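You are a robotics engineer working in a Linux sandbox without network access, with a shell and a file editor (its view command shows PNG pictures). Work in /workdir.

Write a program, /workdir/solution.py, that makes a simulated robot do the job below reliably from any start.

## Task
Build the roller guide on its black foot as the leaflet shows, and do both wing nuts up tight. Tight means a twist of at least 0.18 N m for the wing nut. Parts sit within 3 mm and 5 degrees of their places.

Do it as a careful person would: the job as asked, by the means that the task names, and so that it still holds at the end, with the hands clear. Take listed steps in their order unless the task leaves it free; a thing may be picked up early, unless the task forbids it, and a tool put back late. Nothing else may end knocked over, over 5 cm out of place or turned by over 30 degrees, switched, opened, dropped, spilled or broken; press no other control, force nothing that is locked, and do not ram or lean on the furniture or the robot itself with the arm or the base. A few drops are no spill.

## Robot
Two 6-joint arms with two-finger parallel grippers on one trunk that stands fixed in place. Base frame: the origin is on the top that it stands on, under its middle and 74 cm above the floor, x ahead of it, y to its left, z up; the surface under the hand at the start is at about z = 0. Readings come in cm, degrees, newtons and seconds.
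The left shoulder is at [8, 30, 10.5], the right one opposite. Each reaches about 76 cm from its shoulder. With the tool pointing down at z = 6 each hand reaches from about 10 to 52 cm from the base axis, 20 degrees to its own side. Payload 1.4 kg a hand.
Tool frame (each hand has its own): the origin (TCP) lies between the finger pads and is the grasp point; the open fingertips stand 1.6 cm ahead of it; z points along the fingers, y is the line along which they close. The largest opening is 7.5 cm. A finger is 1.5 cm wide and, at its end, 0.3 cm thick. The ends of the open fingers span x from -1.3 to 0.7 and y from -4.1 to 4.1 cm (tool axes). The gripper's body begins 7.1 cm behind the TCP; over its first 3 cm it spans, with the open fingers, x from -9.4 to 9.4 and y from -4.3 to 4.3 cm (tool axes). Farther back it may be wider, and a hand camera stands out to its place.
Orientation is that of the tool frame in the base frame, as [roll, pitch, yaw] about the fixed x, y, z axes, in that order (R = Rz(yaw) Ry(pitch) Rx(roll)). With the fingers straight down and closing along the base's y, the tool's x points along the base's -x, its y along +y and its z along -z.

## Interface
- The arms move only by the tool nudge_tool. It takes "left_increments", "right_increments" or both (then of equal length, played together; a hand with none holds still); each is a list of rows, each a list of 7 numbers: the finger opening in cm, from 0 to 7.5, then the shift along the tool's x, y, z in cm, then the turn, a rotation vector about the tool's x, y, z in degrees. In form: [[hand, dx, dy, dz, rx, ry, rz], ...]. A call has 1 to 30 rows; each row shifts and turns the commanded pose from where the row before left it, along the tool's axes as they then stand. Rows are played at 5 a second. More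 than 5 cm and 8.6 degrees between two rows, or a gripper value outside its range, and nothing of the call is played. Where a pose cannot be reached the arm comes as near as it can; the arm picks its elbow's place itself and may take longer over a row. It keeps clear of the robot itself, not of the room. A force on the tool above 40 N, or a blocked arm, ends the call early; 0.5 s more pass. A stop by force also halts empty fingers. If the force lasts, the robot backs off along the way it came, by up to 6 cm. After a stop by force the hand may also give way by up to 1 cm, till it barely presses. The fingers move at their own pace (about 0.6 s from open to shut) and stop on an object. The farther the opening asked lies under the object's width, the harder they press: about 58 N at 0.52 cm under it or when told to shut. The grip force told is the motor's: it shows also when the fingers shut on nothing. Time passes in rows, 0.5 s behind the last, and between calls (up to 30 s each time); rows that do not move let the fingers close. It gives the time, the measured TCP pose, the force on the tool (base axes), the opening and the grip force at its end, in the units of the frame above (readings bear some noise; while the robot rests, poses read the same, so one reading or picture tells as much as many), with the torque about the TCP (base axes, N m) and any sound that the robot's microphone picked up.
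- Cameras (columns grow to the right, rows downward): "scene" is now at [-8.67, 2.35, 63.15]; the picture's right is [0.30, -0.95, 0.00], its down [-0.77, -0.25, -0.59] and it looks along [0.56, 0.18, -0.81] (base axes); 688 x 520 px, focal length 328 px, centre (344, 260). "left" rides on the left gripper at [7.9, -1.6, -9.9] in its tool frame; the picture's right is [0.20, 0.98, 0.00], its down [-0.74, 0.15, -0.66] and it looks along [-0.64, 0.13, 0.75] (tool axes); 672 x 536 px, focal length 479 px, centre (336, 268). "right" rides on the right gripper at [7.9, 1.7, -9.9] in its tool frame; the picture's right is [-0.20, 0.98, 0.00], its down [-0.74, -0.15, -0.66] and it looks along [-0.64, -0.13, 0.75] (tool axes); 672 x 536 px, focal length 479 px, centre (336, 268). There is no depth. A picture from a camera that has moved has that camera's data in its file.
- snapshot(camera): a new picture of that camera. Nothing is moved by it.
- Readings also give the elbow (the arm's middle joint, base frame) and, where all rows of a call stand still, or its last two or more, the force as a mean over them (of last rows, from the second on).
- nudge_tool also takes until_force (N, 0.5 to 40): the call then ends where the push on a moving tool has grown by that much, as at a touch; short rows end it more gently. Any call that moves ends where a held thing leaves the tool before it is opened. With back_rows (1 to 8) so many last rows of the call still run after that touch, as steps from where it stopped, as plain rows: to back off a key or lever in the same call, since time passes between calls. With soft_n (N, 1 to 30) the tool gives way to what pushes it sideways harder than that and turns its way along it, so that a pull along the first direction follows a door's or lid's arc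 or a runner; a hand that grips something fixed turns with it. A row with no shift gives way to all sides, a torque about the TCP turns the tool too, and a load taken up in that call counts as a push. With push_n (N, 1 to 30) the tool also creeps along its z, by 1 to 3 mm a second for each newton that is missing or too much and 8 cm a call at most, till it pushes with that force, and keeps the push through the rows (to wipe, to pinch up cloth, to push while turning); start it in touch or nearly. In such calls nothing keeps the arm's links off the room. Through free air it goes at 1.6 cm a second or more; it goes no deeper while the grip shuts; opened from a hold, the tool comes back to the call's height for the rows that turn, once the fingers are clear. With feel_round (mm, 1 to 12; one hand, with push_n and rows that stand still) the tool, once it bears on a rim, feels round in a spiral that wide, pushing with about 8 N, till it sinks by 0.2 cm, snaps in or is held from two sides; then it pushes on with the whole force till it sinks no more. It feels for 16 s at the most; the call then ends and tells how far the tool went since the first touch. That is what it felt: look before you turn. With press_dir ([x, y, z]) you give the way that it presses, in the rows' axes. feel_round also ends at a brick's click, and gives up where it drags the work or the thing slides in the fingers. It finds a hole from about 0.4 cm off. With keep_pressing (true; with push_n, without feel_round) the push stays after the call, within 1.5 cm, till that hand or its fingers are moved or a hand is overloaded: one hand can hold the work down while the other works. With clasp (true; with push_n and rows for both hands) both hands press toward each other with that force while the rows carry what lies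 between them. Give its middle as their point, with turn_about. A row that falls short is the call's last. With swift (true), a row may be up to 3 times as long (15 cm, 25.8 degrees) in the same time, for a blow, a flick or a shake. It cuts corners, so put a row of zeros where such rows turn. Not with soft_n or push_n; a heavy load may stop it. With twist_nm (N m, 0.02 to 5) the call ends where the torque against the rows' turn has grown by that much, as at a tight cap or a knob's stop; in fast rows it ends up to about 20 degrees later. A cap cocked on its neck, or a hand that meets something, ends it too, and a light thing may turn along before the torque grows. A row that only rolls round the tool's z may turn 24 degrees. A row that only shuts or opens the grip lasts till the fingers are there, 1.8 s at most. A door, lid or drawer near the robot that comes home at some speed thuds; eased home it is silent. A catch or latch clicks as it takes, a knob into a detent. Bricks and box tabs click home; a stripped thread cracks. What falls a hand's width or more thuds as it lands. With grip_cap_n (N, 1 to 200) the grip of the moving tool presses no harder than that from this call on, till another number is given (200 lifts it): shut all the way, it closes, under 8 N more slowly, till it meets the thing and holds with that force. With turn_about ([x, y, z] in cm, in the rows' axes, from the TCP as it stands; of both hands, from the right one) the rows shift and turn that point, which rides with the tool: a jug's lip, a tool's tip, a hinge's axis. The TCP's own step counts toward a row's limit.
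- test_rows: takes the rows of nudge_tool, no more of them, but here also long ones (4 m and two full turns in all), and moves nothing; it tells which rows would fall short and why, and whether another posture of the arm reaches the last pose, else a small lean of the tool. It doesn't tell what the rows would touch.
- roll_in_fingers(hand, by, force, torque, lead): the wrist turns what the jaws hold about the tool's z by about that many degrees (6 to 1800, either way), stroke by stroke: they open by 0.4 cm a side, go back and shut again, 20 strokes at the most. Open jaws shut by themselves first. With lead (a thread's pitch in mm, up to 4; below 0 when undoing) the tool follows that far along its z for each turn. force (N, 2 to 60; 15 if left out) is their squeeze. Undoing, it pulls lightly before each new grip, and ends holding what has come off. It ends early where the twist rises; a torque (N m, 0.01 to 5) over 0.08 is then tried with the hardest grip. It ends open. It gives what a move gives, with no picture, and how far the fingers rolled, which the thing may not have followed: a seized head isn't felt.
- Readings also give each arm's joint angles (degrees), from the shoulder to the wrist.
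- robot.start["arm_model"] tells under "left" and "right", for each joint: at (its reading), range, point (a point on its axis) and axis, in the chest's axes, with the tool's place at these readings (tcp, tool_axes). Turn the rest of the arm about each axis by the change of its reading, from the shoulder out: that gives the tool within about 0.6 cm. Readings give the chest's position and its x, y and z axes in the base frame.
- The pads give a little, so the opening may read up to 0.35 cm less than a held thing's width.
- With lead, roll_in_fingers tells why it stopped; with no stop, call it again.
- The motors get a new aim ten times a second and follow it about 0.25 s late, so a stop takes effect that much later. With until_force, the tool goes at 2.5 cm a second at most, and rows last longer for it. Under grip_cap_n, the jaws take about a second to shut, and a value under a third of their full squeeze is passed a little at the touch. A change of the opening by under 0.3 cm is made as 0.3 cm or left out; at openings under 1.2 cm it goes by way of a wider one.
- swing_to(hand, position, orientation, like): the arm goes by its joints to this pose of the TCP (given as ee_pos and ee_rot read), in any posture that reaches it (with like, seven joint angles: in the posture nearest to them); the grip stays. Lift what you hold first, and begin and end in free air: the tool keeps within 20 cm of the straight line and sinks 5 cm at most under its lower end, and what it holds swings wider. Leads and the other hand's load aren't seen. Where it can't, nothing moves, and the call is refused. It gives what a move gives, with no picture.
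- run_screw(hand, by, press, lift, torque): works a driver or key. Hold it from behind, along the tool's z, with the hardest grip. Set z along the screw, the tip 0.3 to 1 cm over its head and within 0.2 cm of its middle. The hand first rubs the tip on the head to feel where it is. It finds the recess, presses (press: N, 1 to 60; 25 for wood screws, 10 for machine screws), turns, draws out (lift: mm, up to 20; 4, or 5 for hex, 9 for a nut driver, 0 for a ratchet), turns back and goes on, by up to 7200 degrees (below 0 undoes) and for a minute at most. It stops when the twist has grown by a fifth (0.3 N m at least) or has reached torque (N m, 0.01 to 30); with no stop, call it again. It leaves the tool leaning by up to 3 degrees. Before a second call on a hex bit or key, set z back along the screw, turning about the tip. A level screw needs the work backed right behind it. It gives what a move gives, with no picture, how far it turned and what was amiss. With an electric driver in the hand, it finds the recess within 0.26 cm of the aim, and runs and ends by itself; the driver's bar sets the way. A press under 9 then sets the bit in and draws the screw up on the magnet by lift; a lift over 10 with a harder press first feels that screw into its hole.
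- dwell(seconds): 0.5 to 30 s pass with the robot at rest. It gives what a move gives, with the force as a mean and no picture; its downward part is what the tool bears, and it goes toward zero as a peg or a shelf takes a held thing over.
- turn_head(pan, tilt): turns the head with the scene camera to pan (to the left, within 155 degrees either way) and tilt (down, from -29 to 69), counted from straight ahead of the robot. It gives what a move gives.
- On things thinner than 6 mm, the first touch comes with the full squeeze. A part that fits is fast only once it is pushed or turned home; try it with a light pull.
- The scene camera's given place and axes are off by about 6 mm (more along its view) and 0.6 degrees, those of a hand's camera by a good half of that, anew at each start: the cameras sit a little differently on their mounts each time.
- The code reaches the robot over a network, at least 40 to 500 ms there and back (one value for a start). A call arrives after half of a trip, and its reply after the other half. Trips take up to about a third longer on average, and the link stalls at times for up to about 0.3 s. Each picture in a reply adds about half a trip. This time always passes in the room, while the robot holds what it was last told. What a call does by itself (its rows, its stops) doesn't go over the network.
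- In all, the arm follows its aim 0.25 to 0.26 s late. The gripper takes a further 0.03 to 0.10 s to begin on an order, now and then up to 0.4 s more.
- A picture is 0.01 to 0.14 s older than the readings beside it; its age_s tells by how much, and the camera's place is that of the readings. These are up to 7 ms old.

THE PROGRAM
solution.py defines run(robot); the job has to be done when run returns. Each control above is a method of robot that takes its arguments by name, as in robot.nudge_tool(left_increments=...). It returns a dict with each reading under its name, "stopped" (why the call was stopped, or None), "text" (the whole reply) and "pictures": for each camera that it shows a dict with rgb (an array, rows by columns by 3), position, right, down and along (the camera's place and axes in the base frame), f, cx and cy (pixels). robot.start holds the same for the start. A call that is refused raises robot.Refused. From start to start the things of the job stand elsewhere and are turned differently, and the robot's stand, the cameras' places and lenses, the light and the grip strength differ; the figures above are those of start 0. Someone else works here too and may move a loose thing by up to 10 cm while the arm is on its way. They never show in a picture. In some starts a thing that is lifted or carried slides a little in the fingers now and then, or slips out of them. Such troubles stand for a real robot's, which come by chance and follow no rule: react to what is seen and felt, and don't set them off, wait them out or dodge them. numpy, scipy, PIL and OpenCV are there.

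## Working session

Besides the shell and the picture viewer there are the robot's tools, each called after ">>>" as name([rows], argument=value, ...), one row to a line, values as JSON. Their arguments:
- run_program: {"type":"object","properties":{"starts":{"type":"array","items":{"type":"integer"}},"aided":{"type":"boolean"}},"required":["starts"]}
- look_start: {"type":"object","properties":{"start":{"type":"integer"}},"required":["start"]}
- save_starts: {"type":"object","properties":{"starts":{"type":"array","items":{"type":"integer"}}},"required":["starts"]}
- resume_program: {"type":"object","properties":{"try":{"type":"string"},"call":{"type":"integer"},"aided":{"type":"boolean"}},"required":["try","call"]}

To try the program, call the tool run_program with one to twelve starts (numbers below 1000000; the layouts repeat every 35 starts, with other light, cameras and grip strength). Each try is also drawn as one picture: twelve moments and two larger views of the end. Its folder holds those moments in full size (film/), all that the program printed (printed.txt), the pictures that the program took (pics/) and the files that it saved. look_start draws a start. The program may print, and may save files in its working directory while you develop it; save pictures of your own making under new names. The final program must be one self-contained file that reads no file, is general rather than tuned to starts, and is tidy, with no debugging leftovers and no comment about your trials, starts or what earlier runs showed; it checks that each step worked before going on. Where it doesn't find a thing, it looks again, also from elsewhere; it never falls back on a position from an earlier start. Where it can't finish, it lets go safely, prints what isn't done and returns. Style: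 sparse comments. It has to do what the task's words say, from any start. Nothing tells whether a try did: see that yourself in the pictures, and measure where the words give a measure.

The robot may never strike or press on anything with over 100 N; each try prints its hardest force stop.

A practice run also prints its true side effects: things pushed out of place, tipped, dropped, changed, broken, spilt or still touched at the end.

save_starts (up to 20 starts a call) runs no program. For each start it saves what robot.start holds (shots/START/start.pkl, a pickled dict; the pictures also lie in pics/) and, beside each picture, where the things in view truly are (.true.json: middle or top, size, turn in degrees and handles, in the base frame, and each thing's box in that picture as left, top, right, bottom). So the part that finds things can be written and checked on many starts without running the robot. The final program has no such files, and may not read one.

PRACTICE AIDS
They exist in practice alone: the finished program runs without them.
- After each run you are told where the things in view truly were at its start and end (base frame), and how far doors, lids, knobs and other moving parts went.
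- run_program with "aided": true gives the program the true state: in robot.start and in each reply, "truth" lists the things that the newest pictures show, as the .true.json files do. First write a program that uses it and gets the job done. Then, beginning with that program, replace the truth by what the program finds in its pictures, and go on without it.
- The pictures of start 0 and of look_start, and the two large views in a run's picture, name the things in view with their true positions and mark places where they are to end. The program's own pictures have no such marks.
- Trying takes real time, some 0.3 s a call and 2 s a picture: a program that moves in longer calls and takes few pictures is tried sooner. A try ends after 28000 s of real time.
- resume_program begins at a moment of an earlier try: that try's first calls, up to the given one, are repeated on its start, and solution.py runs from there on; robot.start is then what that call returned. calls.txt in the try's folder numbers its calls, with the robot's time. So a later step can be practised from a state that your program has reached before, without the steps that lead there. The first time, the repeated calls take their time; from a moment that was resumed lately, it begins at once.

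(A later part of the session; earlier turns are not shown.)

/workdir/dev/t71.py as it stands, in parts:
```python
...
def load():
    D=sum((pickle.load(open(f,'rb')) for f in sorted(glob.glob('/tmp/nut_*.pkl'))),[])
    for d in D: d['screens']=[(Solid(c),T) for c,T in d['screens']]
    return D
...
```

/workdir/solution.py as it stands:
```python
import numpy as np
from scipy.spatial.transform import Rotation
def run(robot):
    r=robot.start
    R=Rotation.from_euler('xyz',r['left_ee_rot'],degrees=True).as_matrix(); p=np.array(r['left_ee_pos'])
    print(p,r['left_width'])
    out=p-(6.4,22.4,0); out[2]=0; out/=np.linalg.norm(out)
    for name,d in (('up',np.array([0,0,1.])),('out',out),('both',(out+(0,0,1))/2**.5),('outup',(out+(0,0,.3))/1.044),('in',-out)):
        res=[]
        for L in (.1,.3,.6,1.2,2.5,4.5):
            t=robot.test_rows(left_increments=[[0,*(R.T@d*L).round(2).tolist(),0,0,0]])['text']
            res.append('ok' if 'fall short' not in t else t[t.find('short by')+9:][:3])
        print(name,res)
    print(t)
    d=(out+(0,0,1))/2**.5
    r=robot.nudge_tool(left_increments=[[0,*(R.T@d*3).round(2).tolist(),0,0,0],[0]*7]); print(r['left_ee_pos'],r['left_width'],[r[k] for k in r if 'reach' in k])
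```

```bash
cd /workdir; awk '$1>=524' runs/036_start29/say.txt | grep -v "rival" | cut -c1-150 | head -130; python - <<'EOF'
import pickle
L=pickle.load(open('/workdir/runs/036_start29/log.pkl','rb'))
for d in L[553:582]:
    k=[k for k in d if 'reach' in k]
    T=[(t['centre'],t['tilt']) for t in d.get('truth') or [] if t['name']=='wing nut' and t['centre'][1]<-20]
    print(d['n'],d['call'],d.get('right_ee_pos'),d.get('right_ee_rot'),d.get('right_width'),[ d[x] for x in k], d.get('refused'),T)
EOF
```

```text
524  985 SETBACK no nut was seen
534 1005 survey lea(65,7)3.0 foo(30,6)3.0 rai(30,6)3.0 bus(34,8)3.0 spa(25,4)3.0 bus(30,6)3.0 rol(34,8)3.0 bus(27,5)3.0 rol(30,6)3.0 nut(36,9)3.0 spa(
537 1020    see foot 0.90/927/1.0 [ 0.2  0.2 -0.  -0.   0.   0.5] 
537 1020 spotted spacer [22.5    3.589  2.25 ] 0.71
537 1020    see spacer 0.75/133/3.1 [ -0.   -2.6 -19.8  -5.8   0.   -0. ] 
537 1020 spotted nut [22.347  6.588  2.44 ] 0.65
537 1020    see nut 0.47/163/2.2 [0. 0. 0. 0. 0. 0.] 
537 1020 spotted axle [30.641 11.271  0.4  ] 0.55
537 1020    see axle 0.66/261/0.1 [ 0.  -0.2  0.4  0.2 -0.   0. ] 
539 1027    see foot 0.96/771/4.2 [-0.5 -0.3  0.  -0.   0.   0.1] 
541 1030    see foot 0.82/932/1.5 [-0.1  0.  -0.   0.   0.   0. ] 
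541 1030 spotted axle [37.596  4.82   0.4  ] 0.53
541 1030    see axle 0.29/137/1.4 [0. 0. 0. 0. 0. 0.] 
541 1030 spotted spacer [21.211  4.635  3.2  ] 0.50
541 1030    see spacer 0.41/111/1.5 [0. 0. 0. 0. 0. 0.] 
543 1037    see foot 0.81/527/2.6 [ 0.3  0.   0.   0.  -0.  -0. ] 
543 1037 spotted axle [38.403 10.769  0.4  ] 0.47
543 1037    see axle 0.65/116/0.7 [ 0.   1.3  2.3  6.2 -0.  -0. ] 
546 1046    see foot 0.00/0/0.0 [0. 0. 0. 0. 0. 0.] 
548 1049    see foot 0.00/0/0.0 [0. 0. 0. 0. 0. 0.] 
550 1056    see foot 0.00/0/0.0 [0. 0. 0. 0. 0. 0.] 
552 1060    see foot 0.00/0/0.0 [0. 0. 0. 0. 0. 0.] 
555 1070    see foot 0.00/0/0.0 [0. 0. 0. 0. 0. 0.] 
557 1073    see foot 0.00/0/0.0 [0. 0. 0. 0. 0. 0.] 
557 1073 spotted nut [ 12.567 -36.434   0.84 ] 0.81
557 1073    see nut 0.84/335/0.3 [-0.3  0.7  0.   0.  -0.   1.1] 
557 1073 plan nut [ 12.505 -36.394   0.84 ] right cost 24.5 tilt 35 goal [ 10.5 -12.5   0. ]
557 1073 route margin -0.41
559 1104 SETBACK the right arm was stopped: right hand out of reach, approached as far as the arm can
559 1104 plan nut [ 12.505 -36.394   0.84 ] none
560 1104    see nut 0.28/370/1.8 [0. 0. 0. 0. 0. 0.] 
560 1104 SETBACK no nut where one was expected
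567 1147    see foot 0.88/609/1.1 [ 0.  0. -0. -0.  0. -0.] 
567 1147 spotted nut [22.388  6.959  2.44 ] 0.62
567 1147    see nut 0.55/126/1.6 [ 4.2  9.8 -0.   0.  -0.  -7. ] 
567 1147 plan nut [22.152  7.995  2.44 ] left cost 6.9 tilt 0 goal [24.467  3.793  6.135]
569 1154    see foot 0.87/968/3.3 [-0.1 -0.   0.  -0.   0.   0. ] 
569 1154    see board 0.65/667/1.4 [-1.8 -1.8 -0.   0.   0.  -0.5] 
569 1154    see nut 0.12/349/2.3 [0. 0. 0. 0. 0. 0.] 
569 1154 SETBACK no nut where one was expected
571 1159    see foot 0.91/726/3.1 [ 0.1  0.  -0.  -0.  -0.  -0. ] 
571 1159 spotted nut [22.833  6.741  2.44 ] 0.62
571 1159    see nut 0.53/133/2.1 [  7.6  11.1  -0.   -0.    0.  -21.1] 
571 1159 plan nut [22.517  8.046  2.44 ] left cost 5.4 tilt 0 goal [24.488  3.708  6.14 ]
573 1166    see foot 0.83/413/2.0 [ 0.   0.1 -0.   0.   0.  -0. ] 
573 1166    see board 0.00/0/0.0 [0. 0. 0. 0. 0. 0.] 
573 1166    see nut 0.26/357/2.8 [0. 0. 0. 0. 0. 0.] 
573 1166 spotted spacer [23.264  5.648  2.25 ] 0.68
573 1166    see spacer 0.16/210/0.3 [0. 0. 0. 0. 0. 0.] 
573 1166 spotted spacer [26.541  9.056  2.25 ] 0.46
573 1166    see spacer 0.71/256/1.1 [-0.  -5.9 -2.2  0.3 -0.   0. ] 
573 1166 spotted spacer [21.942  6.149  1.6  ] 0.47
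573 1166    see spacer 0.45/136/0.8 [0. 0. 0. 0. 0. 0.] 
573 1166 SETBACK no nut where one was expected
576 1177    see foot 0.92/596/3.5 [-0.1 -0.1 -0.  -0.  -0.   0.1] 
576 1177 spotted nut [22.555  6.555  2.44 ] 0.64
576 1177    see nut 0.53/135/2.2 [ 10.5  10.3  -0.   -0.    0.  -15.7] 
576 1177 plan nut [22.489  8.021  2.44 ] left cost 7.0 tilt 0 goal [24.496  3.675  6.139]
578 1184    see foot 0.85/364/2.2 [ 0.1  0.   0.   0.   0.  -0. ] 
578 1184    see board 0.00/0/0.0 [0. 0. 0. 0. 0. 0.] 
578 1184    see nut 0.27/360/0.4 [0. 0. 0. 0. 0. 0.] 
578 1184 spotted nut [22.775  5.368  2.134] 0.71
578 1184    see nut 0.28/317/2.6 [0. 0. 0. 0. 0. 0.] 
578 1184 spotted nut [21.566  5.276  2.44 ] 0.48
578 1184    see nut 0.34/174/0.9 [0. 0. 0. 0. 0. 0.] 
578 1184 spotted nut [23.719  8.248  0.84 ] 0.46
578 1184    see nut 0.42/319/0.1 [0. 0. 0. 0. 0. 0.] 
578 1184 SETBACK no nut where one was expected
580 1199    see foot 0.89/512/2.6 [-0.1 -0.1 -0.  -0.  -0.   0. ] 
580 1199 spotted nut [22.709  6.598  2.44 ] 0.64
580 1199    see nut 0.45/145/2.1 [0. 0. 0. 0. 0. 0.] 
582 1204    see foot 0.96/660/2.4 [-0. -0.  0. -0. -0.  0.] 
584 1207    see foot 0.86/757/1.9 [-0.  0.  0.  0.  0.  0.] 
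584 1207 spotted axle [37.548  4.543  0.4  ] 0.51
584 1207    see axle 0.60/214/0.5 [-0.   1.1 -2.4  0.2 -0.  -0. ] 
584 1207 spotted nut [21.227  4.256  2.44 ] 0.52
584 1207    see nut 0.30/149/0.5 [0. 0. 0. 0. 0. 0.] 
586 1216    see foot 0.79/526/2.4 [ 0.  0. -0.  0. -0. -0.] 
586 1216 spotted axle [38.507 10.647  0.4  ] 0.46
586 1216    see axle 0.93/32/0.4 [ 0.  -1.5  1.5  2.3  0.  -0. ] 
589 1225    see foot 0.00/0/0.0 [0. 0. 0. 0. 0. 0.] 
591 1228    see foot 0.00/0/0.0 [0. 0. 0. 0. 0. 0.] 
594 1237    see foot 0.00/0/0.0 [0. 0. 0. 0. 0. 0.] 
596 1241    see foot 0.00/0/0.0 [0. 0. 0. 0. 0. 0.] 
599 1251    see foot 0.00/0/0.0 [0. 0. 0. 0. 0. 0.] 
599 1251 spotted nut [ 12.682 -36.655   0.84 ] 0.81
599 1251    see nut 0.87/337/0.2 [ 0.7  0.4  0.   0.  -0.   1.1] 
599 1251 plan nut [ 12.714 -36.586   0.84 ] none
600 1251    see nut 0.85/340/0.2 [-1.  -1.4  0.   0.  -0.   0. ] DRIFT 1.20
600 1251 replan none
600 1251 SETBACK no way to take the nut
602 1317 cpu 235.47
553 nudge_tool [-8.86, -61.51, 21.17] [179.9, 20.6, 65.0] 4.56 [] None []
554 nudge_tool [14.38, -41.07, 11.3] [179.9, -0.5, 70.6] 7.49 [] None []
555 snapshot None None None [] None [([12.4, -36.6, 0.9], 0)]
556 nudge_tool [17.1, -41.45, 10.76] [-179.9, 9.5, 35.4] 7.49 [] None [([12.4, -36.6, 0.9], 0)]
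557 snapshot None None None [] None [([12.4, -36.6, 0.9], 0)]
558 nudge_tool [14.11, -34.83, 9.08] [-165.6, -0.2, 137.1] 2.96 [] None [([12.4, -36.6, 0.9], 0)]
559 nudge_tool [13.64, -34.73, 8.7] [-164.5, -4.8, 152.2] 2.96 ["row 3 (row 3: the arm would meet the robot's body; short by 0.1 cm and 5.0 degrees)"] None [([12.4, -36.6, 0.9], 0)]
560 snapshot None None None [] None [([12.4, -36.6, 0.9], 0)]
561 swing_to [13.56, -34.7, 8.65] [-164.4, -5.1, 152.3] 2.96 [] None [([12.4, -36.6, 0.9], 0)]
562 nudge_tool [10.91, -45.62, 28.25] [-179.8, 35.2, 107.4] 2.96 [] None [([12.4, -36.6, 0.9], 0)]
563 nudge_tool [-8.49, -61.4, 21.02] [179.6, 20.3, 65.1] 2.96 [] None [([12.4, -36.6, 0.9], 0)]
564 swing_to [-8.49, -61.4, 21.02] [179.6, 20.3, 65.1] 2.96 [] None [([12.4, -36.6, 0.9], 0)]
565 nudge_tool [-8.48, -61.43, 21.04] [179.6, 20.4, 65.1] 2.96 [] None [([12.4, -36.6, 0.9], 0)]
566 nudge_tool [-8.48, -61.45, 21.05] [179.6, 20.4, 65.1] 2.96 [] None [([12.4, -36.6, 0.9], 0)]
567 snapshot None None None [] None [([12.4, -36.6, 0.9], 0)]
568 nudge_tool [-8.48, -61.45, 21.07] [179.6, 20.4, 65.1] 2.96 [] None [([12.4, -36.6, 0.9], 0)]
569 snapshot None None None [] None [([12.4, -36.6, 0.9], 0)]
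570 nudge_tool [-8.48, -61.47, 21.08] [179.6, 20.5, 65.2] 2.96 [] None [([12.4, -36.6, 0.9], 0)]
571 snapshot None None None [] None [([12.4, -36.6, 0.9], 0)]
572 nudge_tool [-8.47, -61.5, 21.09] [179.6, 20.5, 65.2] 2.96 [] None [([12.4, -36.6, 0.9], 0)]
573 snapshot None None None [] None [([12.4, -36.6, 0.9], 0)]
574 nudge_tool [-8.47, -61.55, 21.09] [179.6, 20.5, 65.2] 2.96 [] None [([12.4, -36.6, 0.9], 0)]
575 nudge_tool [-8.47, -61.56, 21.1] [179.6, 20.5, 65.2] 2.96 [] None [([12.4, -36.6, 0.9], 0)]
576 snapshot None None None [] None [([12.4, -36.6, 0.9], 0)]
577 nudge_tool [-8.47, -61.58, 21.1] [179.7, 20.6, 65.2] 2.96 [] None [([12.4, -36.6, 0.9], 0)]
578 snapshot None None None [] None [([12.4, -36.6, 0.9], 0)]
579 nudge_tool [-8.47, -61.59, 21.13] [179.7, 20.6, 65.3] 2.96 [] None [([12.4, -36.6, 0.9], 0)]
580 snapshot None None None [] None [([12.4, -36.6, 0.9], 0)]
581 nudge_tool [-8.47, -61.6, 21.13] [179.7, 20.6, 65.3] 2.96 [] None [([12.4, -36.6, 0.9], 0)]
```

```bash
cd /workdir; grep -v "rival\| aim \| miss \|see foot\|stroke\|wound\|gentle" runs/036_start24/say.txt | awk '($1<=36)||($1>=108&&$1<=135)||($1>=190&&$1<=200)||($1>=238&&$1<=246)||($1>=296&&$1<=304)||($1>=390&&$1<=400)||($1>=538&&$1<=565)' | cut -c1-420
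```

```text
 12   30 survey lea(65,17)1.0 sta(48,38)0.8 tra(36,3)0.9 spa(36,0)0.0 spa(36,5)0.0 foo(35,19)0.9 rai(46,-6)0.9 rol(18,-5)0.9 rol(16,10)0.9 spa(32,-16)0.8 spa(38,-10)0.7 rol(28,4)0.6 bus(52,26)0.6 bus(40,39)0.6 bus(43,24)0.5 nut(37,-5)0.5 nut(46,9)0.5 axl(48,38)0.3 axl(47,34)0.3 bus(50,24)0.3 bus(41,40)0.3 axl(6,18)0.2 axl(49,43)0.2 nut(6,80)0.2 axl(6,-3)0.2
 12   30 plan axle [ 5.944 18.498  0.4  ] none
 28   97    see roller 0.81/226/1.1 [-8.4  4.6 -0.  -0.  -0.   0. ] 
 28   97    see axle 0.46/261/1.0 [0. 0. 0. 0. 0. 0.] 
 28   97 spotted nut [17.072  9.924  0.534] 0.77
 28   97    see nut 0.00/0/0.0 [0. 0. 0. 0. 0. 0.] 
 28   97 spotted nut [15.992 12.015  0.84 ] 0.46
 28   97    see nut 0.33/185/0.2 [0. 0. 0. 0. 0. 0.] 
 28   97 SETBACK no axle where one was expected
 28   97 plan axle [46.839 33.77   3.1  ] left cost 0.8 tilt 5 goal [34.991 15.916  0.452]
 30  106    see stand 0.74/962/3.1 [ 8.9  4.8 -0.  -0.1 -0.   2.5] 
 30  106    see leaflet 1.00/326/0.3 [ 1.8 -0.   0.   0.  -0.  -0.6] 
 30  106    see axle 0.87/142/1.2 [-0.9 -0.3 -0.   0.1 -0.7  0. ] 
 30  106    see axle 0.85/151/0.4 [-0.  -0.2  0.   0.3 -0.1  0. ] 
 30  106    see bush 0.93/175/1.2 [-10.5   1.6   0.    0.   -0.    0. ] 
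 30  106    see bush 0.00/0/0.0 [0. 0. 0. 0. 0. 0.] 
 30  106    see bush 0.00/0/0.0 [0. 0. 0. 0. 0. 0.] 
 30  106    see bush 0.10/187/0.1 [0. 0. 0. 0. 0. 0.] 
 30  106    see bush 0.14/195/2.6 [0. 0. 0. 0. 0. 0.] 
 30  106    see axle 0.91/135/2.0 [-1.8 -0.2 -0.  -0.2 -0.9  0. ] 
 30  106 replan left cost 0.8 tilt 5 goal [35.139 15.448  0.451]
 32  112    see axle 0.93/205/2.5 [-0.2  0.1  0.   0.1  0.2 -0. ] 
 32  112 at grasp [2.505 0.989 3.686]
 34  115    see axle 0.84/196/6.8 [-0.  0.  0. -0.  0.  0.] 
 34  115 at grasp [-0.977  0.778 -1.868]
 35  117 shut 0.65 [-1.69 -0.3   0.59]
111  278    see axle 0.94/184/0.3 [-0.1 -0.1  0.  -0.  -0.1 -0. ] 
111  278 TRUE axle [ 3.55 -0.02  3.1 ] tilt 0 yaw 175.0 foot [34.3, 20.2] 100.00
111  278 SETBACK no washer was seen
121  300 survey lea(65,17)3.0 foo(35,19)3.0 axl(35,19)3.0 axl(35,16)3.0 axl(34,23)3.0 boa(20,47)0.4 was(17,48)0.0 was(15,43)0.0 sta(48,39)0.7 tra(36,3)0.9 spa(36,0)0.0 spa(36,5)0.0 rai(47,-6)0.7 rol(19,-5)0.7 spa(32,-16)0.6 nut(37,-5)0.6 spa(38,-10)0.5 nut(47,10)0.5 rol(29,5)0.5 rol(27,4)0.5 bus(42,24)0.4 rol(17,10)0.4 rol(15,9)0.4 bus(53,26)0.4 bus(41,39)0.4 bus(45,25)0.4 bus(51,25)0.2 nut(44,9)0.2 nut(34,-6)0.2 spa
121  300 plan washer [19.042 52.501  1.85 ] left cost 2.8 tilt 0 goal [35.196 15.534  4.398]
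123  318    see board 0.75/1001/3.8 [-6.4 -6.9  0.  -0.   0.1 -0.3] 
123  318    see washer 0.94/159/0.3 [ 0.   0.1  0.  -0.  -0.   0. ] 
123  318    see washer 0.00/0/0.0 [0. 0. 0. 0. 0. 0.] 
123  318    see washer 0.90/200/1.1 [-1.  0.  0. -0. -0.  0.] 
123  318 replan left cost 2.0 tilt 0 goal [35.237 15.393  4.401]
125  324    see washer 0.82/254/3.8 [ 0.  -0.1  0.1 -0.  -0.1  0. ] 
125  324 at grasp [ 0.237 -0.93   0.908]
126  326 shut 2.20 [0.74 1.19 2.57]
128  328    see washer 0.95/200/2.0 [ 2.2 -0.5  1.8  0.4  0.9 -0. ] 
128  328 in hand [ 1.242 -0.286  4.211  0.481  1.198 -0.009]
130  336    see washer 0.93/206/0.8 [ 0.3 -0.   0.5 -0.1 -0.3 -0. ] 
130  336    see axle 0.88/115/0.6 [ 0.1 -0.3 -0.  -0.4  0.2  0. ] 
132  339    see washer 0.95/207/0.5 [ 0.2 -0.   0.3 -0.  -0.1 -0. ] 
132  339    see axle 0.83/116/0.1 [ 0.  -0.  -0.  -0.   0.1  0. ] 
190  473    see bush 0.94/124/0.7 [ 0.1  0.1 -0.1  0.1 -0.1  0. ] 
190  473    see axle 0.00/0/0.0 [0. 0. 0. 0. 0. 0.] 
193  478    see bush 0.84/149/1.1 [ 0.4  0.4  0.1 -0.2  0.1  0. ] 
193  478 TRUE bush [-3.65  0.03  3.3 ] tilt 0 yaw 163.0 foot [34.3, 20.2] 100.00
193  478 plan bush [42.326 23.928  1.4  ] left cost 1.4 tilt 0 goal [34.69  18.938  4.007]
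195  484    see stand 0.00/0/0.0 [0. 0. 0. 0. 0. 0.] 
195  484    see axle 0.00/0/0.0 [0. 0. 0. 0. 0. 0.] 
195  484    see bush 0.00/0/0.0 [0. 0. 0. 0. 0. 0.] 
195  484    see bush 0.92/190/1.2 [-11.   -5.2  -0.    0.   -0.    0. ] 
195  484    see bush 0.99/143/0.9 [ 1.5  8.5 -0.   0.   0.   0. ] 
195  484    see bush 0.08/140/0.2 [0. 0. 0. 0. 0. 0.] 
195  484 spotted spacer [38.838 14.628  3.2  ] 0.63
195  484    see spacer 0.90/73/4.5 [-28.    3.1   0.    0.    0.    0. ] 
195  484 spotted spacer [38.434 17.675  2.25 ] 0.72
195  484    see spacer 0.50/201/3.4 [0. 0. 0. 0. 0. 0.] 
195  484 spotted nut [35.552 12.051  2.44 ] 0.48
195  484    see nut 0.37/115/0.4 [0. 0. 0. 0. 0. 0.] 
195  484 SETBACK no bush where one was expected
196  493 plan bush [44.376 24.752  1.4  ] left cost 0.6 tilt 0 goal [35.518 18.819  4.008]
198  498    see stand 0.77/452/3.7 [ 0.6  0.7 -0.  -0.  -0.  -0.1] 
198  498    see axle 0.14/127/0.6 [0. 0. 0. 0. 0. 0.] 
198  498    see spacer 0.46/204/2.5 [0. 0. 0. 0. 0. 0.] 
198  498    see bush 0.00/0/0.0 [0. 0. 0. 0. 0. 0.] 
198  498    see bush 0.93/184/2.2 [ 0.3 -0.2  0.   0.   0.  -0. ] 
198  498 spotted spacer [38.539 19.539  2.25 ] 0.58
198  498    see spacer 0.48/213/2.8 [0. 0. 0. 0. 0. 0.] 
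198  498 spotted nut [39.361 17.626  2.134] 0.57
198  498    see nut 0.16/435/0.3 [0. 0. 0. 0. 0. 0.] 
198  498 spotted nut [40.972 14.4    0.84 ] 0.55
198  498    see nut 0.39/147/1.0 [0. 0. 0. 0. 0. 0.] 
198  498 spotted nut [38.906 22.087  2.44 ] 0.46
198  498    see nut 0.61/131/2.2 [ 9.6  2.7 -0.   0.   0.  33.6] 
198  498 replan left cost 0.6 tilt 0 goal [35.639 18.54   4.007]
200  510    see bush 0.86/253/4.2 [ 0.1  0.   0.   0.   0.  -0. ] 
200  510 at grasp [-0.523  1.285  0.131]
239  592    see bush 0.93/160/0.7 [ 0.3 -0.1  0.1 -0.   0.2 -0. ] 
239  592 TRUE bush [ 3.55 -0.02  3.3 ] tilt 0 yaw -84.0 foot [34.3, 20.2] 100.00
239  592 plan roller [17.227 10.434  1.3  ] left cost 1.2 tilt 0 goal [36.397 15.136  3.405]
241  598    see axle 0.55/157/1.2 [0. 0. 0. 0. 0. 0.] 
241  598    see axle 0.00/0/0.0 [0. 0. 0. 0. 0. 0.] 
241  598    see roller 0.89/83/1.0 [  0.3 -10.8   0.    0.   -0.    0. ] 
241  598    see roller 0.23/395/0.1 [0. 0. 0. 0. 0. 0.] 
241  598    see roller 0.79/366/2.4 [17.4 -2.2 -0.   0.1 -0.1  0. ] 
241  598    see roller 0.16/258/0.1 [0. 0. 0. 0. 0. 0.] 
241  598 SETBACK no roller where one was expected
242  602 plan roller [17.125  9.141  1.298] left cost 0.2 tilt 0 goal [36.275 15.214  3.411]
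244  607    see axle 0.00/0/0.0 [0. 0. 0. 0. 0. 0.] 
244  607    see axle 0.41/234/1.1 [0. 0. 0. 0. 0. 0.] 
244  607    see roller 0.83/311/1.2 [ 3.1 -8.8  0.  -0.   0.   0. ] 
244  607    see roller 0.85/501/1.1 [ 0.1  0.  -0.  -0.1 -0.   0. ] 
244  607 spotted nut [ 6.372 -2.038  0.534] 0.71
244  607    see nut 0.44/176/0.3 [0. 0. 0. 0. 0. 0.] 
244  607 replan left cost 0.2 tilt 0 goal [36.245 15.259  3.409]
246  613    see roller 0.87/680/3.7 [ 0.3  0.1 -0.  -0.1 -0.1  0. ] 
246  613 at grasp [-0.848 -0.817  0.895]
296  719    see roller 0.91/443/1.2 [-0.3  0.3  0.2  0.  -0.2  0. ] 
296  719 TRUE roller [3.67 0.06 3.2 ] tilt 0 yaw -137.0 foot [34.3, 20.2] 100.00
296  719 plan spacer [35.888 14.774  3.2  ] left cost 4.8 tilt 0 goal [36.461 12.574  5.011]
298  732    see tray 0.84/495/2.2 [-0.1  0.1 -0.   0.  -0.  -0.3] 
298  732    see nut 0.84/313/0.3 [-2.  -1.9 -0.  -0.   0.  -2.8] 
298  732    see nut 0.05/299/0.1 [0. 0. 0. 0. 0. 0.] 
298  732    see nut 0.41/338/3.3 [0. 0. 0. 0. 0. 0.] 
298  732    see nut 0.41/176/2.1 [0. 0. 0. 0. 0. 0.] 
298  732    see nut 0.38/239/2.5 [0. 0. 0. 0. 0. 0.] 
298  732    see spacer 0.20/156/0.6 [0. 0. 0. 0. 0. 0.] 
298  732    see spacer 0.70/84/3.2 [-4.6 38.2 -0.  -0.   0.   0. ] DRIFT 1.20
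298  732 spotted spacer [32.561 17.355  2.25 ] 0.70
298  732    see spacer 0.45/234/0.5 [0. 0. 0. 0. 0. 0.] 
298  732 spotted spacer [33.093 13.238  2.25 ] 0.66
298  732    see spacer 0.53/201/2.1 [0. 0. 0. 0. 0. 0.] 
298  732 replan left cost 6.8 tilt 10 goal [36.464 12.562  5.014]
300  752    see tray 0.83/391/1.9 [-0.1  0.   0.   0.  -0.  -0. ] 
300  752    see nut 0.52/160/1.2 [ 5.6  5.9 -0.   0.  -0.   1. ] 
300  752    see spacer 0.21/126/1.3 [0. 0. 0. 0. 0. 0.] 
300  752    see spacer 0.48/190/1.9 [0. 0. 0. 0. 0. 0.] 
300  752    see spacer 0.54/166/1.5 [0. 0. 0. 0. 0. 0.] 
300  752    see spacer 0.57/110/2.2 [ 14.3 -22.4   0.   -0.    0.   -1.1] DRIFT 1.20
300  752 spotted spacer [31.969 20.846  2.25 ] 0.77
300  752    see spacer 0.50/239/0.4 [0. 0. 0. 0. 0. 0.] 
300  752 spotted nut [32.411 17.317  2.44 ] 0.73
300  752    see nut 0.18/294/0.2 [0. 0. 0. 0. 0. 0.] 
300  752 SETBACK no spacer where one was expected
300  752 plan spacer [ 38.196 -10.029   1.6  ] left cost 1.1 tilt 15 goal [36.526 12.52   5.013]
302  764    see rail 0.88/926/1.2 [-4.6 -1.9  0.   0.  -0.   3.2] 
302  764    see tray 0.63/513/1.9 [-0.1 -0.  -0.1  0.  -0.  -0. ] 
302  764    see spacer 0.15/245/1.2 [0. 0. 0. 0. 0. 0.] 
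302  764    see spacer 0.00/0/0.0 [0. 0. 0. 0. 0. 0.] 
302  764    see spacer 0.00/0/0.0 [0. 0. 0. 0. 0. 0.] 
302  764    see spacer 0.84/120/2.8 [29.1 -1.5  0.  -0.   0.   0. ] 
302  764    see spacer 0.78/164/0.5 [-1.4 -4.6 -0.  -0.  -0.   0. ] 
302  764 replan left cost 1.7 tilt 15 goal [36.408 12.557  5.013]
304  769    see tray 0.85/167/3.4 [ 0. -0.  0. -0. -0.  0.] 
304  769    see spacer 0.00/0/0.0 [0. 0. 0. 0. 0. 0.] 
304  769    see spacer 0.84/194/0.8 [ 1.9 -6.4  0.  -0.   0.   0. ] 
304  769    see spacer 0.00/0/0.0 [0. 0. 0. 0. 0. 0.] 
304  769    see spacer 0.92/111/0.3 [ 3.5  0.1  0.   0.  -0.   0.3] DRIFT 1.20
304  769 replan left cost 1.6 tilt 15 goal [36.402 12.582  5.013]
390  962    see rail 0.80/1586/0.9 [ 0.7  0.   0.4 -0.1  0.1 -0.1] DRIFT 0.10
393  966    see rail 0.78/1260/1.7 [ 0.7 -0.   0.2 -0.3 -0.1  0.1] 
393  966 TRUE rail [0.  0.  5.4] tilt 0 yaw 100.0 foot [34.3, 20.2] 100.00
393  966 plan nut [38.638 22.693  0.84 ] left cost 12.4 tilt 10 goal [23. 10.  0.]
395  982    see stand 0.93/118/0.9 [ 0.1 -0.1  0.   0.  -0.  -0. ] 
395  982    see nut 0.05/326/0.2 [0. 0. 0. 0. 0. 0.] 
395  982    see spacer 0.60/180/0.7 [0. 0. 0. 0. 0. 0.] 
395  982    see nut 0.35/152/0.8 [0. 0. 0. 0. 0. 0.] 
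395  982 spotted axle [31.493 20.972  2.   ] 0.73
395  982    see axle 0.54/342/1.7 [0. 0. 0. 0. 0. 0.] 
395  982 spotted axle [32.426 14.845  2.   ] 0.73
395  982    see axle 0.51/308/1.1 [0. 0. 0. 0. 0. 0.] 
395  982 SETBACK no nut where one was expected
396  988 plan nut [46.559  9.72   0.84 ] left cost 2.7 tilt 0 goal [36.251 12.52   6.112]
398  992    see tray 0.00/0/0.0 [0. 0. 0. 0. 0. 0.] 
398  992    see spacer 0.00/0/0.0 [0. 0. 0. 0. 0. 0.] 
398  992    see nut 0.85/357/0.3 [-0.4 -2.4  0.   0.   0.   0.1] DRIFT 1.20
398  992 replan left cost 2.7 tilt 0 goal [36.268 12.522  6.111]
538 1325    see tray 0.81/523/3.0 [-0.1  0.1 -0.   0.  -0.  -0.1] 
538 1325    see spacer 0.21/245/1.4 [0. 0. 0. 0. 0. 0.] 
538 1325    see spacer 0.00/0/0.0 [0. 0. 0. 0. 0. 0.] 
538 1325    see nut 0.76/368/0.9 [-4.2  0.2 -0.  -0.  -0.  -0.2] 
538 1325 replan left cost 3.4 tilt 10 goal [25.5  0.   0. ]
542 1337    see nut 0.61/423/1.7 [ 2.6 -0.9 -0.1  0.  -0.   0.8] DRIFT 0.25
542 1337 at grasp [-3.184  0.017 -2.182]
546 1345    see nut 0.53/412/2.1 [-0.1  0.  -0.1  0.  -0.  -0.1] 
546 1345 at grasp [ 1.34  -0.278  0.576]
547 1348 shut 0.19 [-1.17  1.09  0.26]
547 1348 SETBACK the fingers did not close on the nut
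558 1373 survey lea(66,17)3.0 foo(35,19)3.0 axl(35,19)3.0 axl(36,15)3.0 axl(35,22)3.0 was(35,19)3.0 was(35,22)3.0 rai(35,19)3.0 rol(35,22)3.0 spa(36,13)3.0 nut(36,13)3.0 rol(35,19)3.0 rol(36,15)3.0 bus(36,15)3.0 bus(35,19)3.0 bus(35,22)3.0 spa(34,25)3.0 was(36,15)3.0 sta(48,38)0.9 tra(36,3)0.9 nut(36,-6)0.8 axl(6,18)0.2 axl(6,-3)0.2 axl(48,38)0.1 axl(49,43)0.1 axl(47,34)0.1
558 1373 plan nut [36.177 -5.821  0.84 ] left cost 3.7 tilt 5 goal [25.5  0.   0. ]
561 1392    see tray 0.82/488/1.1 [-0.2 -3.4 -0.   0.  -0.  -0.2] 
561 1392    see nut 0.85/360/0.3 [-2.1 -0.9  0.  -0.  -0.  -5.5] 
561 1392 replan left cost 2.8 tilt 5 goal [25.5  0.   0. ]
565 1403    see nut 0.80/439/3.9 [-0.1 -0.7 -0.  -0.  -0.  -0. ] 
565 1403 at grasp [ 0.355 -1.743 -2.8  ]
```

```bash
cd /workdir; grep -v "rival\|see foot" runs/036_start7/say.txt | awk '($1>=340&&$1<=440)' | cut -c1-150
```

```text
341  645    see rail 0.81/1029/2.1 [-0.6 -0.2 -0.   0.  -0.  -0.1] 
343  648    see rail 0.75/997/4.3 [ 0.2  0.9  0.   0.  -0.  -0.8] 
343  648 replan right cost 2.8 tilt 35 goal [31.346 20.227  4.816]
347  656    see rail 0.18/1409/1.7 [0. 0. 0. 0. 0. 0.] 
347  656 SETBACK the rail is not between the fingers
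348  660 plan rail [ 51.162 -16.916   0.6  ] right cost 2.8 tilt 35 goal [31.346 20.227  4.816]
350  662    see rail 0.46/993/3.6 [-17.5 -35.3   0.    0.   -0.    4.3] DRIFT 1.20
350  662 spotted rail [ 51.279 -12.03    0.6  ] 0.57
350  662    see rail 0.81/639/1.1 [ 3.4 -0.3  0.   0.  -0.  -0.9] 
350  662 replan right cost 2.8 tilt 35 goal [31.346 20.227  4.816]
352  666    see rail 0.74/884/1.6 [ 0. -0.  0.  0. -0.  0.] 
352  666 replan right cost 2.8 tilt 35 goal [31.346 20.227  4.816]
356  674    see rail 0.78/1368/3.7 [-0.  -0.2  0.   0.  -0.  -0.1] 
356  674 at grasp [-1.871  0.55  -2.792]
360  682    see rail 0.77/1579/0.6 [-0.7  0.   0.   0.  -0.  -0. ] DRIFT 0.25
360  682 at grasp [-1.233 -1.427 -0.316]
361  684 shut 3.70 [-4.49 -3.35  0.56]
363  686    see rail 0.80/1388/1.1 [ 0.9  0.   0.3  0.6 -0.   0.1] 
363  686 in hand [ 0.93   0.047  0.174  0.556 -0.085  0.097]
365  693    see rail 0.75/1388/0.8 [ 0.1  0.  -0.   0.  -0.  -0. ] 
365  693    miss [-6.5  4.4 78.5  1.1 -0.1]
367  696    see rail 0.75/1369/0.3 [ 0.1 -0.   0.1 -0.1  0.6  0. ] DRIFT 0.10
367  696    miss [ 4.3 -0.  68.6 -0.   0.2]
368  696    see rail 0.75/1369/0.2 [ 0. -0.  0. -0. -0.  0.] 
368  696    miss [ 4.8  0.  68.5  0.   0.2]
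370  700    see rail 0.73/1370/1.6 [ 0. -0.  0.  0.  0.  0.] 
370  700    miss [-3.1  3.1 68.6  0.4  0.1]
371  700    see rail 0.73/1370/1.0 [ 0.  0.  0.  0.  0. -0.] 
371  700    miss [-2.9  3.2 68.6  0.4  0.2]
373  704    see rail 0.77/1376/0.3 [-0.   0.   0.1  0.1  0.3 -0. ] DRIFT 0.10
373  704    miss [-2.9  2.6 68.3  0.2  0. ]
374  704    see rail 0.76/1376/0.5 [ 0.  -0.   0.  -0.1 -0.   0. ] 
374  704    miss [-2.8  2.7 68.3  0.2 -0. ]
376  707    see rail 0.74/1376/1.2 [-0. -0. -0.  0.  0.  0.] 
376  707    miss [-4.1  0.3 68.4  0.2  0.1]
377  707    see rail 0.75/1377/0.9 [-0. -0.  0.  0.  0.  0.] 
377  707    miss [-4.   0.3 68.4  0.2  0.2]
379  711    see rail 0.75/1377/0.5 [ 0. -0.  0.  0.  0. -0.] 
379  711    miss [-4.   0.9 69.3  0.4  0. ]
380  711    see rail 0.76/1377/0.4 [ 0. -0.  0. -0.  0.  0.] 
380  711    miss [-4.1  1.  69.3  0.4  0. ]
382  714    see rail 0.74/1377/0.3 [ 0. -0.  0.  0.  0.  0.] 
382  714    miss [-4.3 -0.3 69.2  0.4  0.3]
383  714    see rail 0.74/1377/0.2 [ 0. -0.  0. -0.  0.  0.] 
383  714    miss [-4.4 -0.2 69.2  0.4  0.3]
385  718    see rail 0.74/1377/0.2 [ 0. -0.  0. -0. -0.  0.] 
385  718    miss [-3.5  1.2 70.3  0.4  0. ]
386  718    see rail 0.75/1377/0.1 [ 0. -0.  0.  0.  0.  0.] 
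386  718    miss [-3.4  1.3 70.3  0.4  0.1]
388  721    see rail 0.74/1377/0.5 [-0.  0. -0.  0. -0.  0.] 
388  721    miss [-2.9  1.3 68.1  0.4  0.2]
388  721 SETBACK the rail did not go on
391  726    see rail 0.73/1377/0.6 [-0.  0. -0.  0. -0.  0.] 
391  726    miss [-3.9  1.8 78.4  1.3 -0.5]
393  729    see rail 0.77/1383/0.2 [ 0.  -0.   0.1  0.   0.2  0. ] DRIFT 0.10
393  729    miss [-2.   0.6 66.7  0.3  0.3]
394  729    see rail 0.78/1383/0.2 [-0. -0.  0. -0.  0.  0.] 
394  729    miss [-2.   0.6 66.7  0.3  0.3]
396  732    see rail 0.75/1383/0.3 [-0.  0. -0.  0. -0. -0.] 
396  732    miss [-4.8  0.8 68.8  0.6 -0.1]
397  732    see rail 0.75/1383/0.2 [ 0. -0. -0.  0. -0.  0.] 
397  732    miss [-4.9  0.9 68.8  0.6 -0.1]
399  736    see rail 0.70/1383/1.1 [-0. -0. -0.  0.  0.  0.] 
399  736    miss [-4.3  3.  69.3  0.6 -0.2]
400  736    see rail 0.70/1383/1.0 [-0.  0. -0.  0.  0.  0.] 
400  736    miss [-4.5  3.  69.2  0.6 -0.2]
402  740    see rail 0.77/1377/0.2 [ 0.  -0.   0.  -0.1  0.2  0. ] DRIFT 0.10
402  740    miss [-1.6  0.4 70.3 -0.  -0.1]
403  740    see rail 0.77/1377/0.2 [ 0.  0.  0. -0.  0. -0.] 
403  740    miss [-1.4  0.5 70.3 -0.  -0.1]
405  743    see rail 0.76/1378/0.8 [0. 0. 0. 0. 0. 0.] 
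405  743    miss [-4.4 -1.4 68.3  0.3  0.2]
406  743    see rail 0.74/1378/0.6 [0. 0. 0. 0. 0. 0.] 
406  743    miss [-4.4 -1.4 68.3  0.3  0.2]
408  747    see rail 0.74/1378/0.5 [-0.  0.  0.  0.  0.  0.] 
408  747    miss [-3.5  0.8 68.1  0.3  0.1]
409  747    see rail 0.74/1378/0.4 [0. 0. 0. 0. 0. 0.] 
409  747    miss [-3.4  0.9 68.1  0.3  0.1]
411  750    see rail 0.74/1378/0.5 [-0.  0.  0.  0.  0.  0.] 
411  750    miss [-4.2  1.8 68.9  0.4  0.1]
412  750    see rail 0.75/1378/0.4 [-0.  0.  0.  0.  0.  0.] 
412  750    miss [-4.1  1.9 68.9  0.4  0.1]
414  754    see rail 0.76/1378/0.4 [-0. -0.  0.  0.  0.  0.] 
414  754    miss [-3.5  1.1 69.9  0.2  0.2]
414  754 SETBACK the rail did not go on
417  759    see rail 0.75/1378/0.4 [ 0. -0.  0.  0. -0.  0.] 
417  759    miss [-4.2  1.7 78.9  1.2 -0.5]
419  762    see rail 0.77/1361/0.1 [ 0.1  0.   0.1  0.   0.3 -0. ] DRIFT 0.10
419  762    miss [-5.1  1.  68.2  0.3  0. ]
420  762    see rail 0.79/1361/0.5 [-0.  0. -0. -0.  0. -0.] 
420  762    miss [-5.1  1.1 68.3  0.3  0. ]
422  765    see rail 0.77/1361/0.2 [-0. -0.  0. -0.  0.  0.] 
422  765    miss [-3.9  1.  72.5  0.   0.1]
422  765    aim [0.89  4.19  0.962 4.265]
423  768    aim [-0.301  3.544  0.04   3.578]
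424  770    aim [0.466 2.572 0.548 2.567]
425  772    aim [-0.592  1.477 -0.652  1.393]
426  774    aim [-0.655  2.251 -0.426  2.188]
427  776    aim [-0.571  1.998 -0.375  1.891]
428  778    aim [-0.935  1.017 -0.991  0.854]
429  780    aim [-0.978  0.261 -1.28   0.037]
430  783 sunk [0. 0.] [-2.3 -0.9 50.   0.3 -0.2] [ 0.16  0.   -2.66]
432  784    see rail 0.74/1284/0.7 [-0. -0. -0. -0.  0.  0.] 
432  784    miss [-1.1  0.3 48.9  0.2  0.2]
435  789    see rail 0.82/1191/3.1 [ 2.3 -0.   1.4 -0.1 -0.3 -0.1] DRIFT 0.05
435  789 TRUE rail [0.  0.  5.4] tilt 0 yaw -88.0 foot [31.6, 19.8] 92.00
435  789 plan nut [19.073  4.659  0.84 ] left cost 3.4 tilt 0 goal [31.493 13.757  6.11 ]
440  810    see nut 0.76/94/0.3 [ 0.3 -1.8 -0.  -0.   0.  -8.7] 
440  810    see nut 0.88/352/0.9 [ 0.1 -0.1  0.   0.  -0.  -0.5] 
440  810 replan left cost 2.6 tilt 0 goal [31.591 13.745  6.106]
```

```bash
cd /workdir; wc -l dev/src/*.py; cat dev/build.sh
```

```text
   122 dev/src/a_base.py
   156 dev/src/b_shapes.py
   323 dev/src/c_belief.py
   118 dev/src/d_arm.py
   132 dev/src/e_motion.py
    77 dev/src/f_view.py
   124 dev/src/g_space.py
   218 dev/src/h_spot.py
   166 dev/src/i_plan.py
   318 dev/src/j_bench.py
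   629 dev/src/k_job.py
  2383 total
#!/bin/bash
# build.sh [extra.py ...]: development build with the harness
cd /workdir; cat dev/src/*.py dev/debug.py "$@" dev/harness.py > solution.py; python -m py_compile solution.py
```

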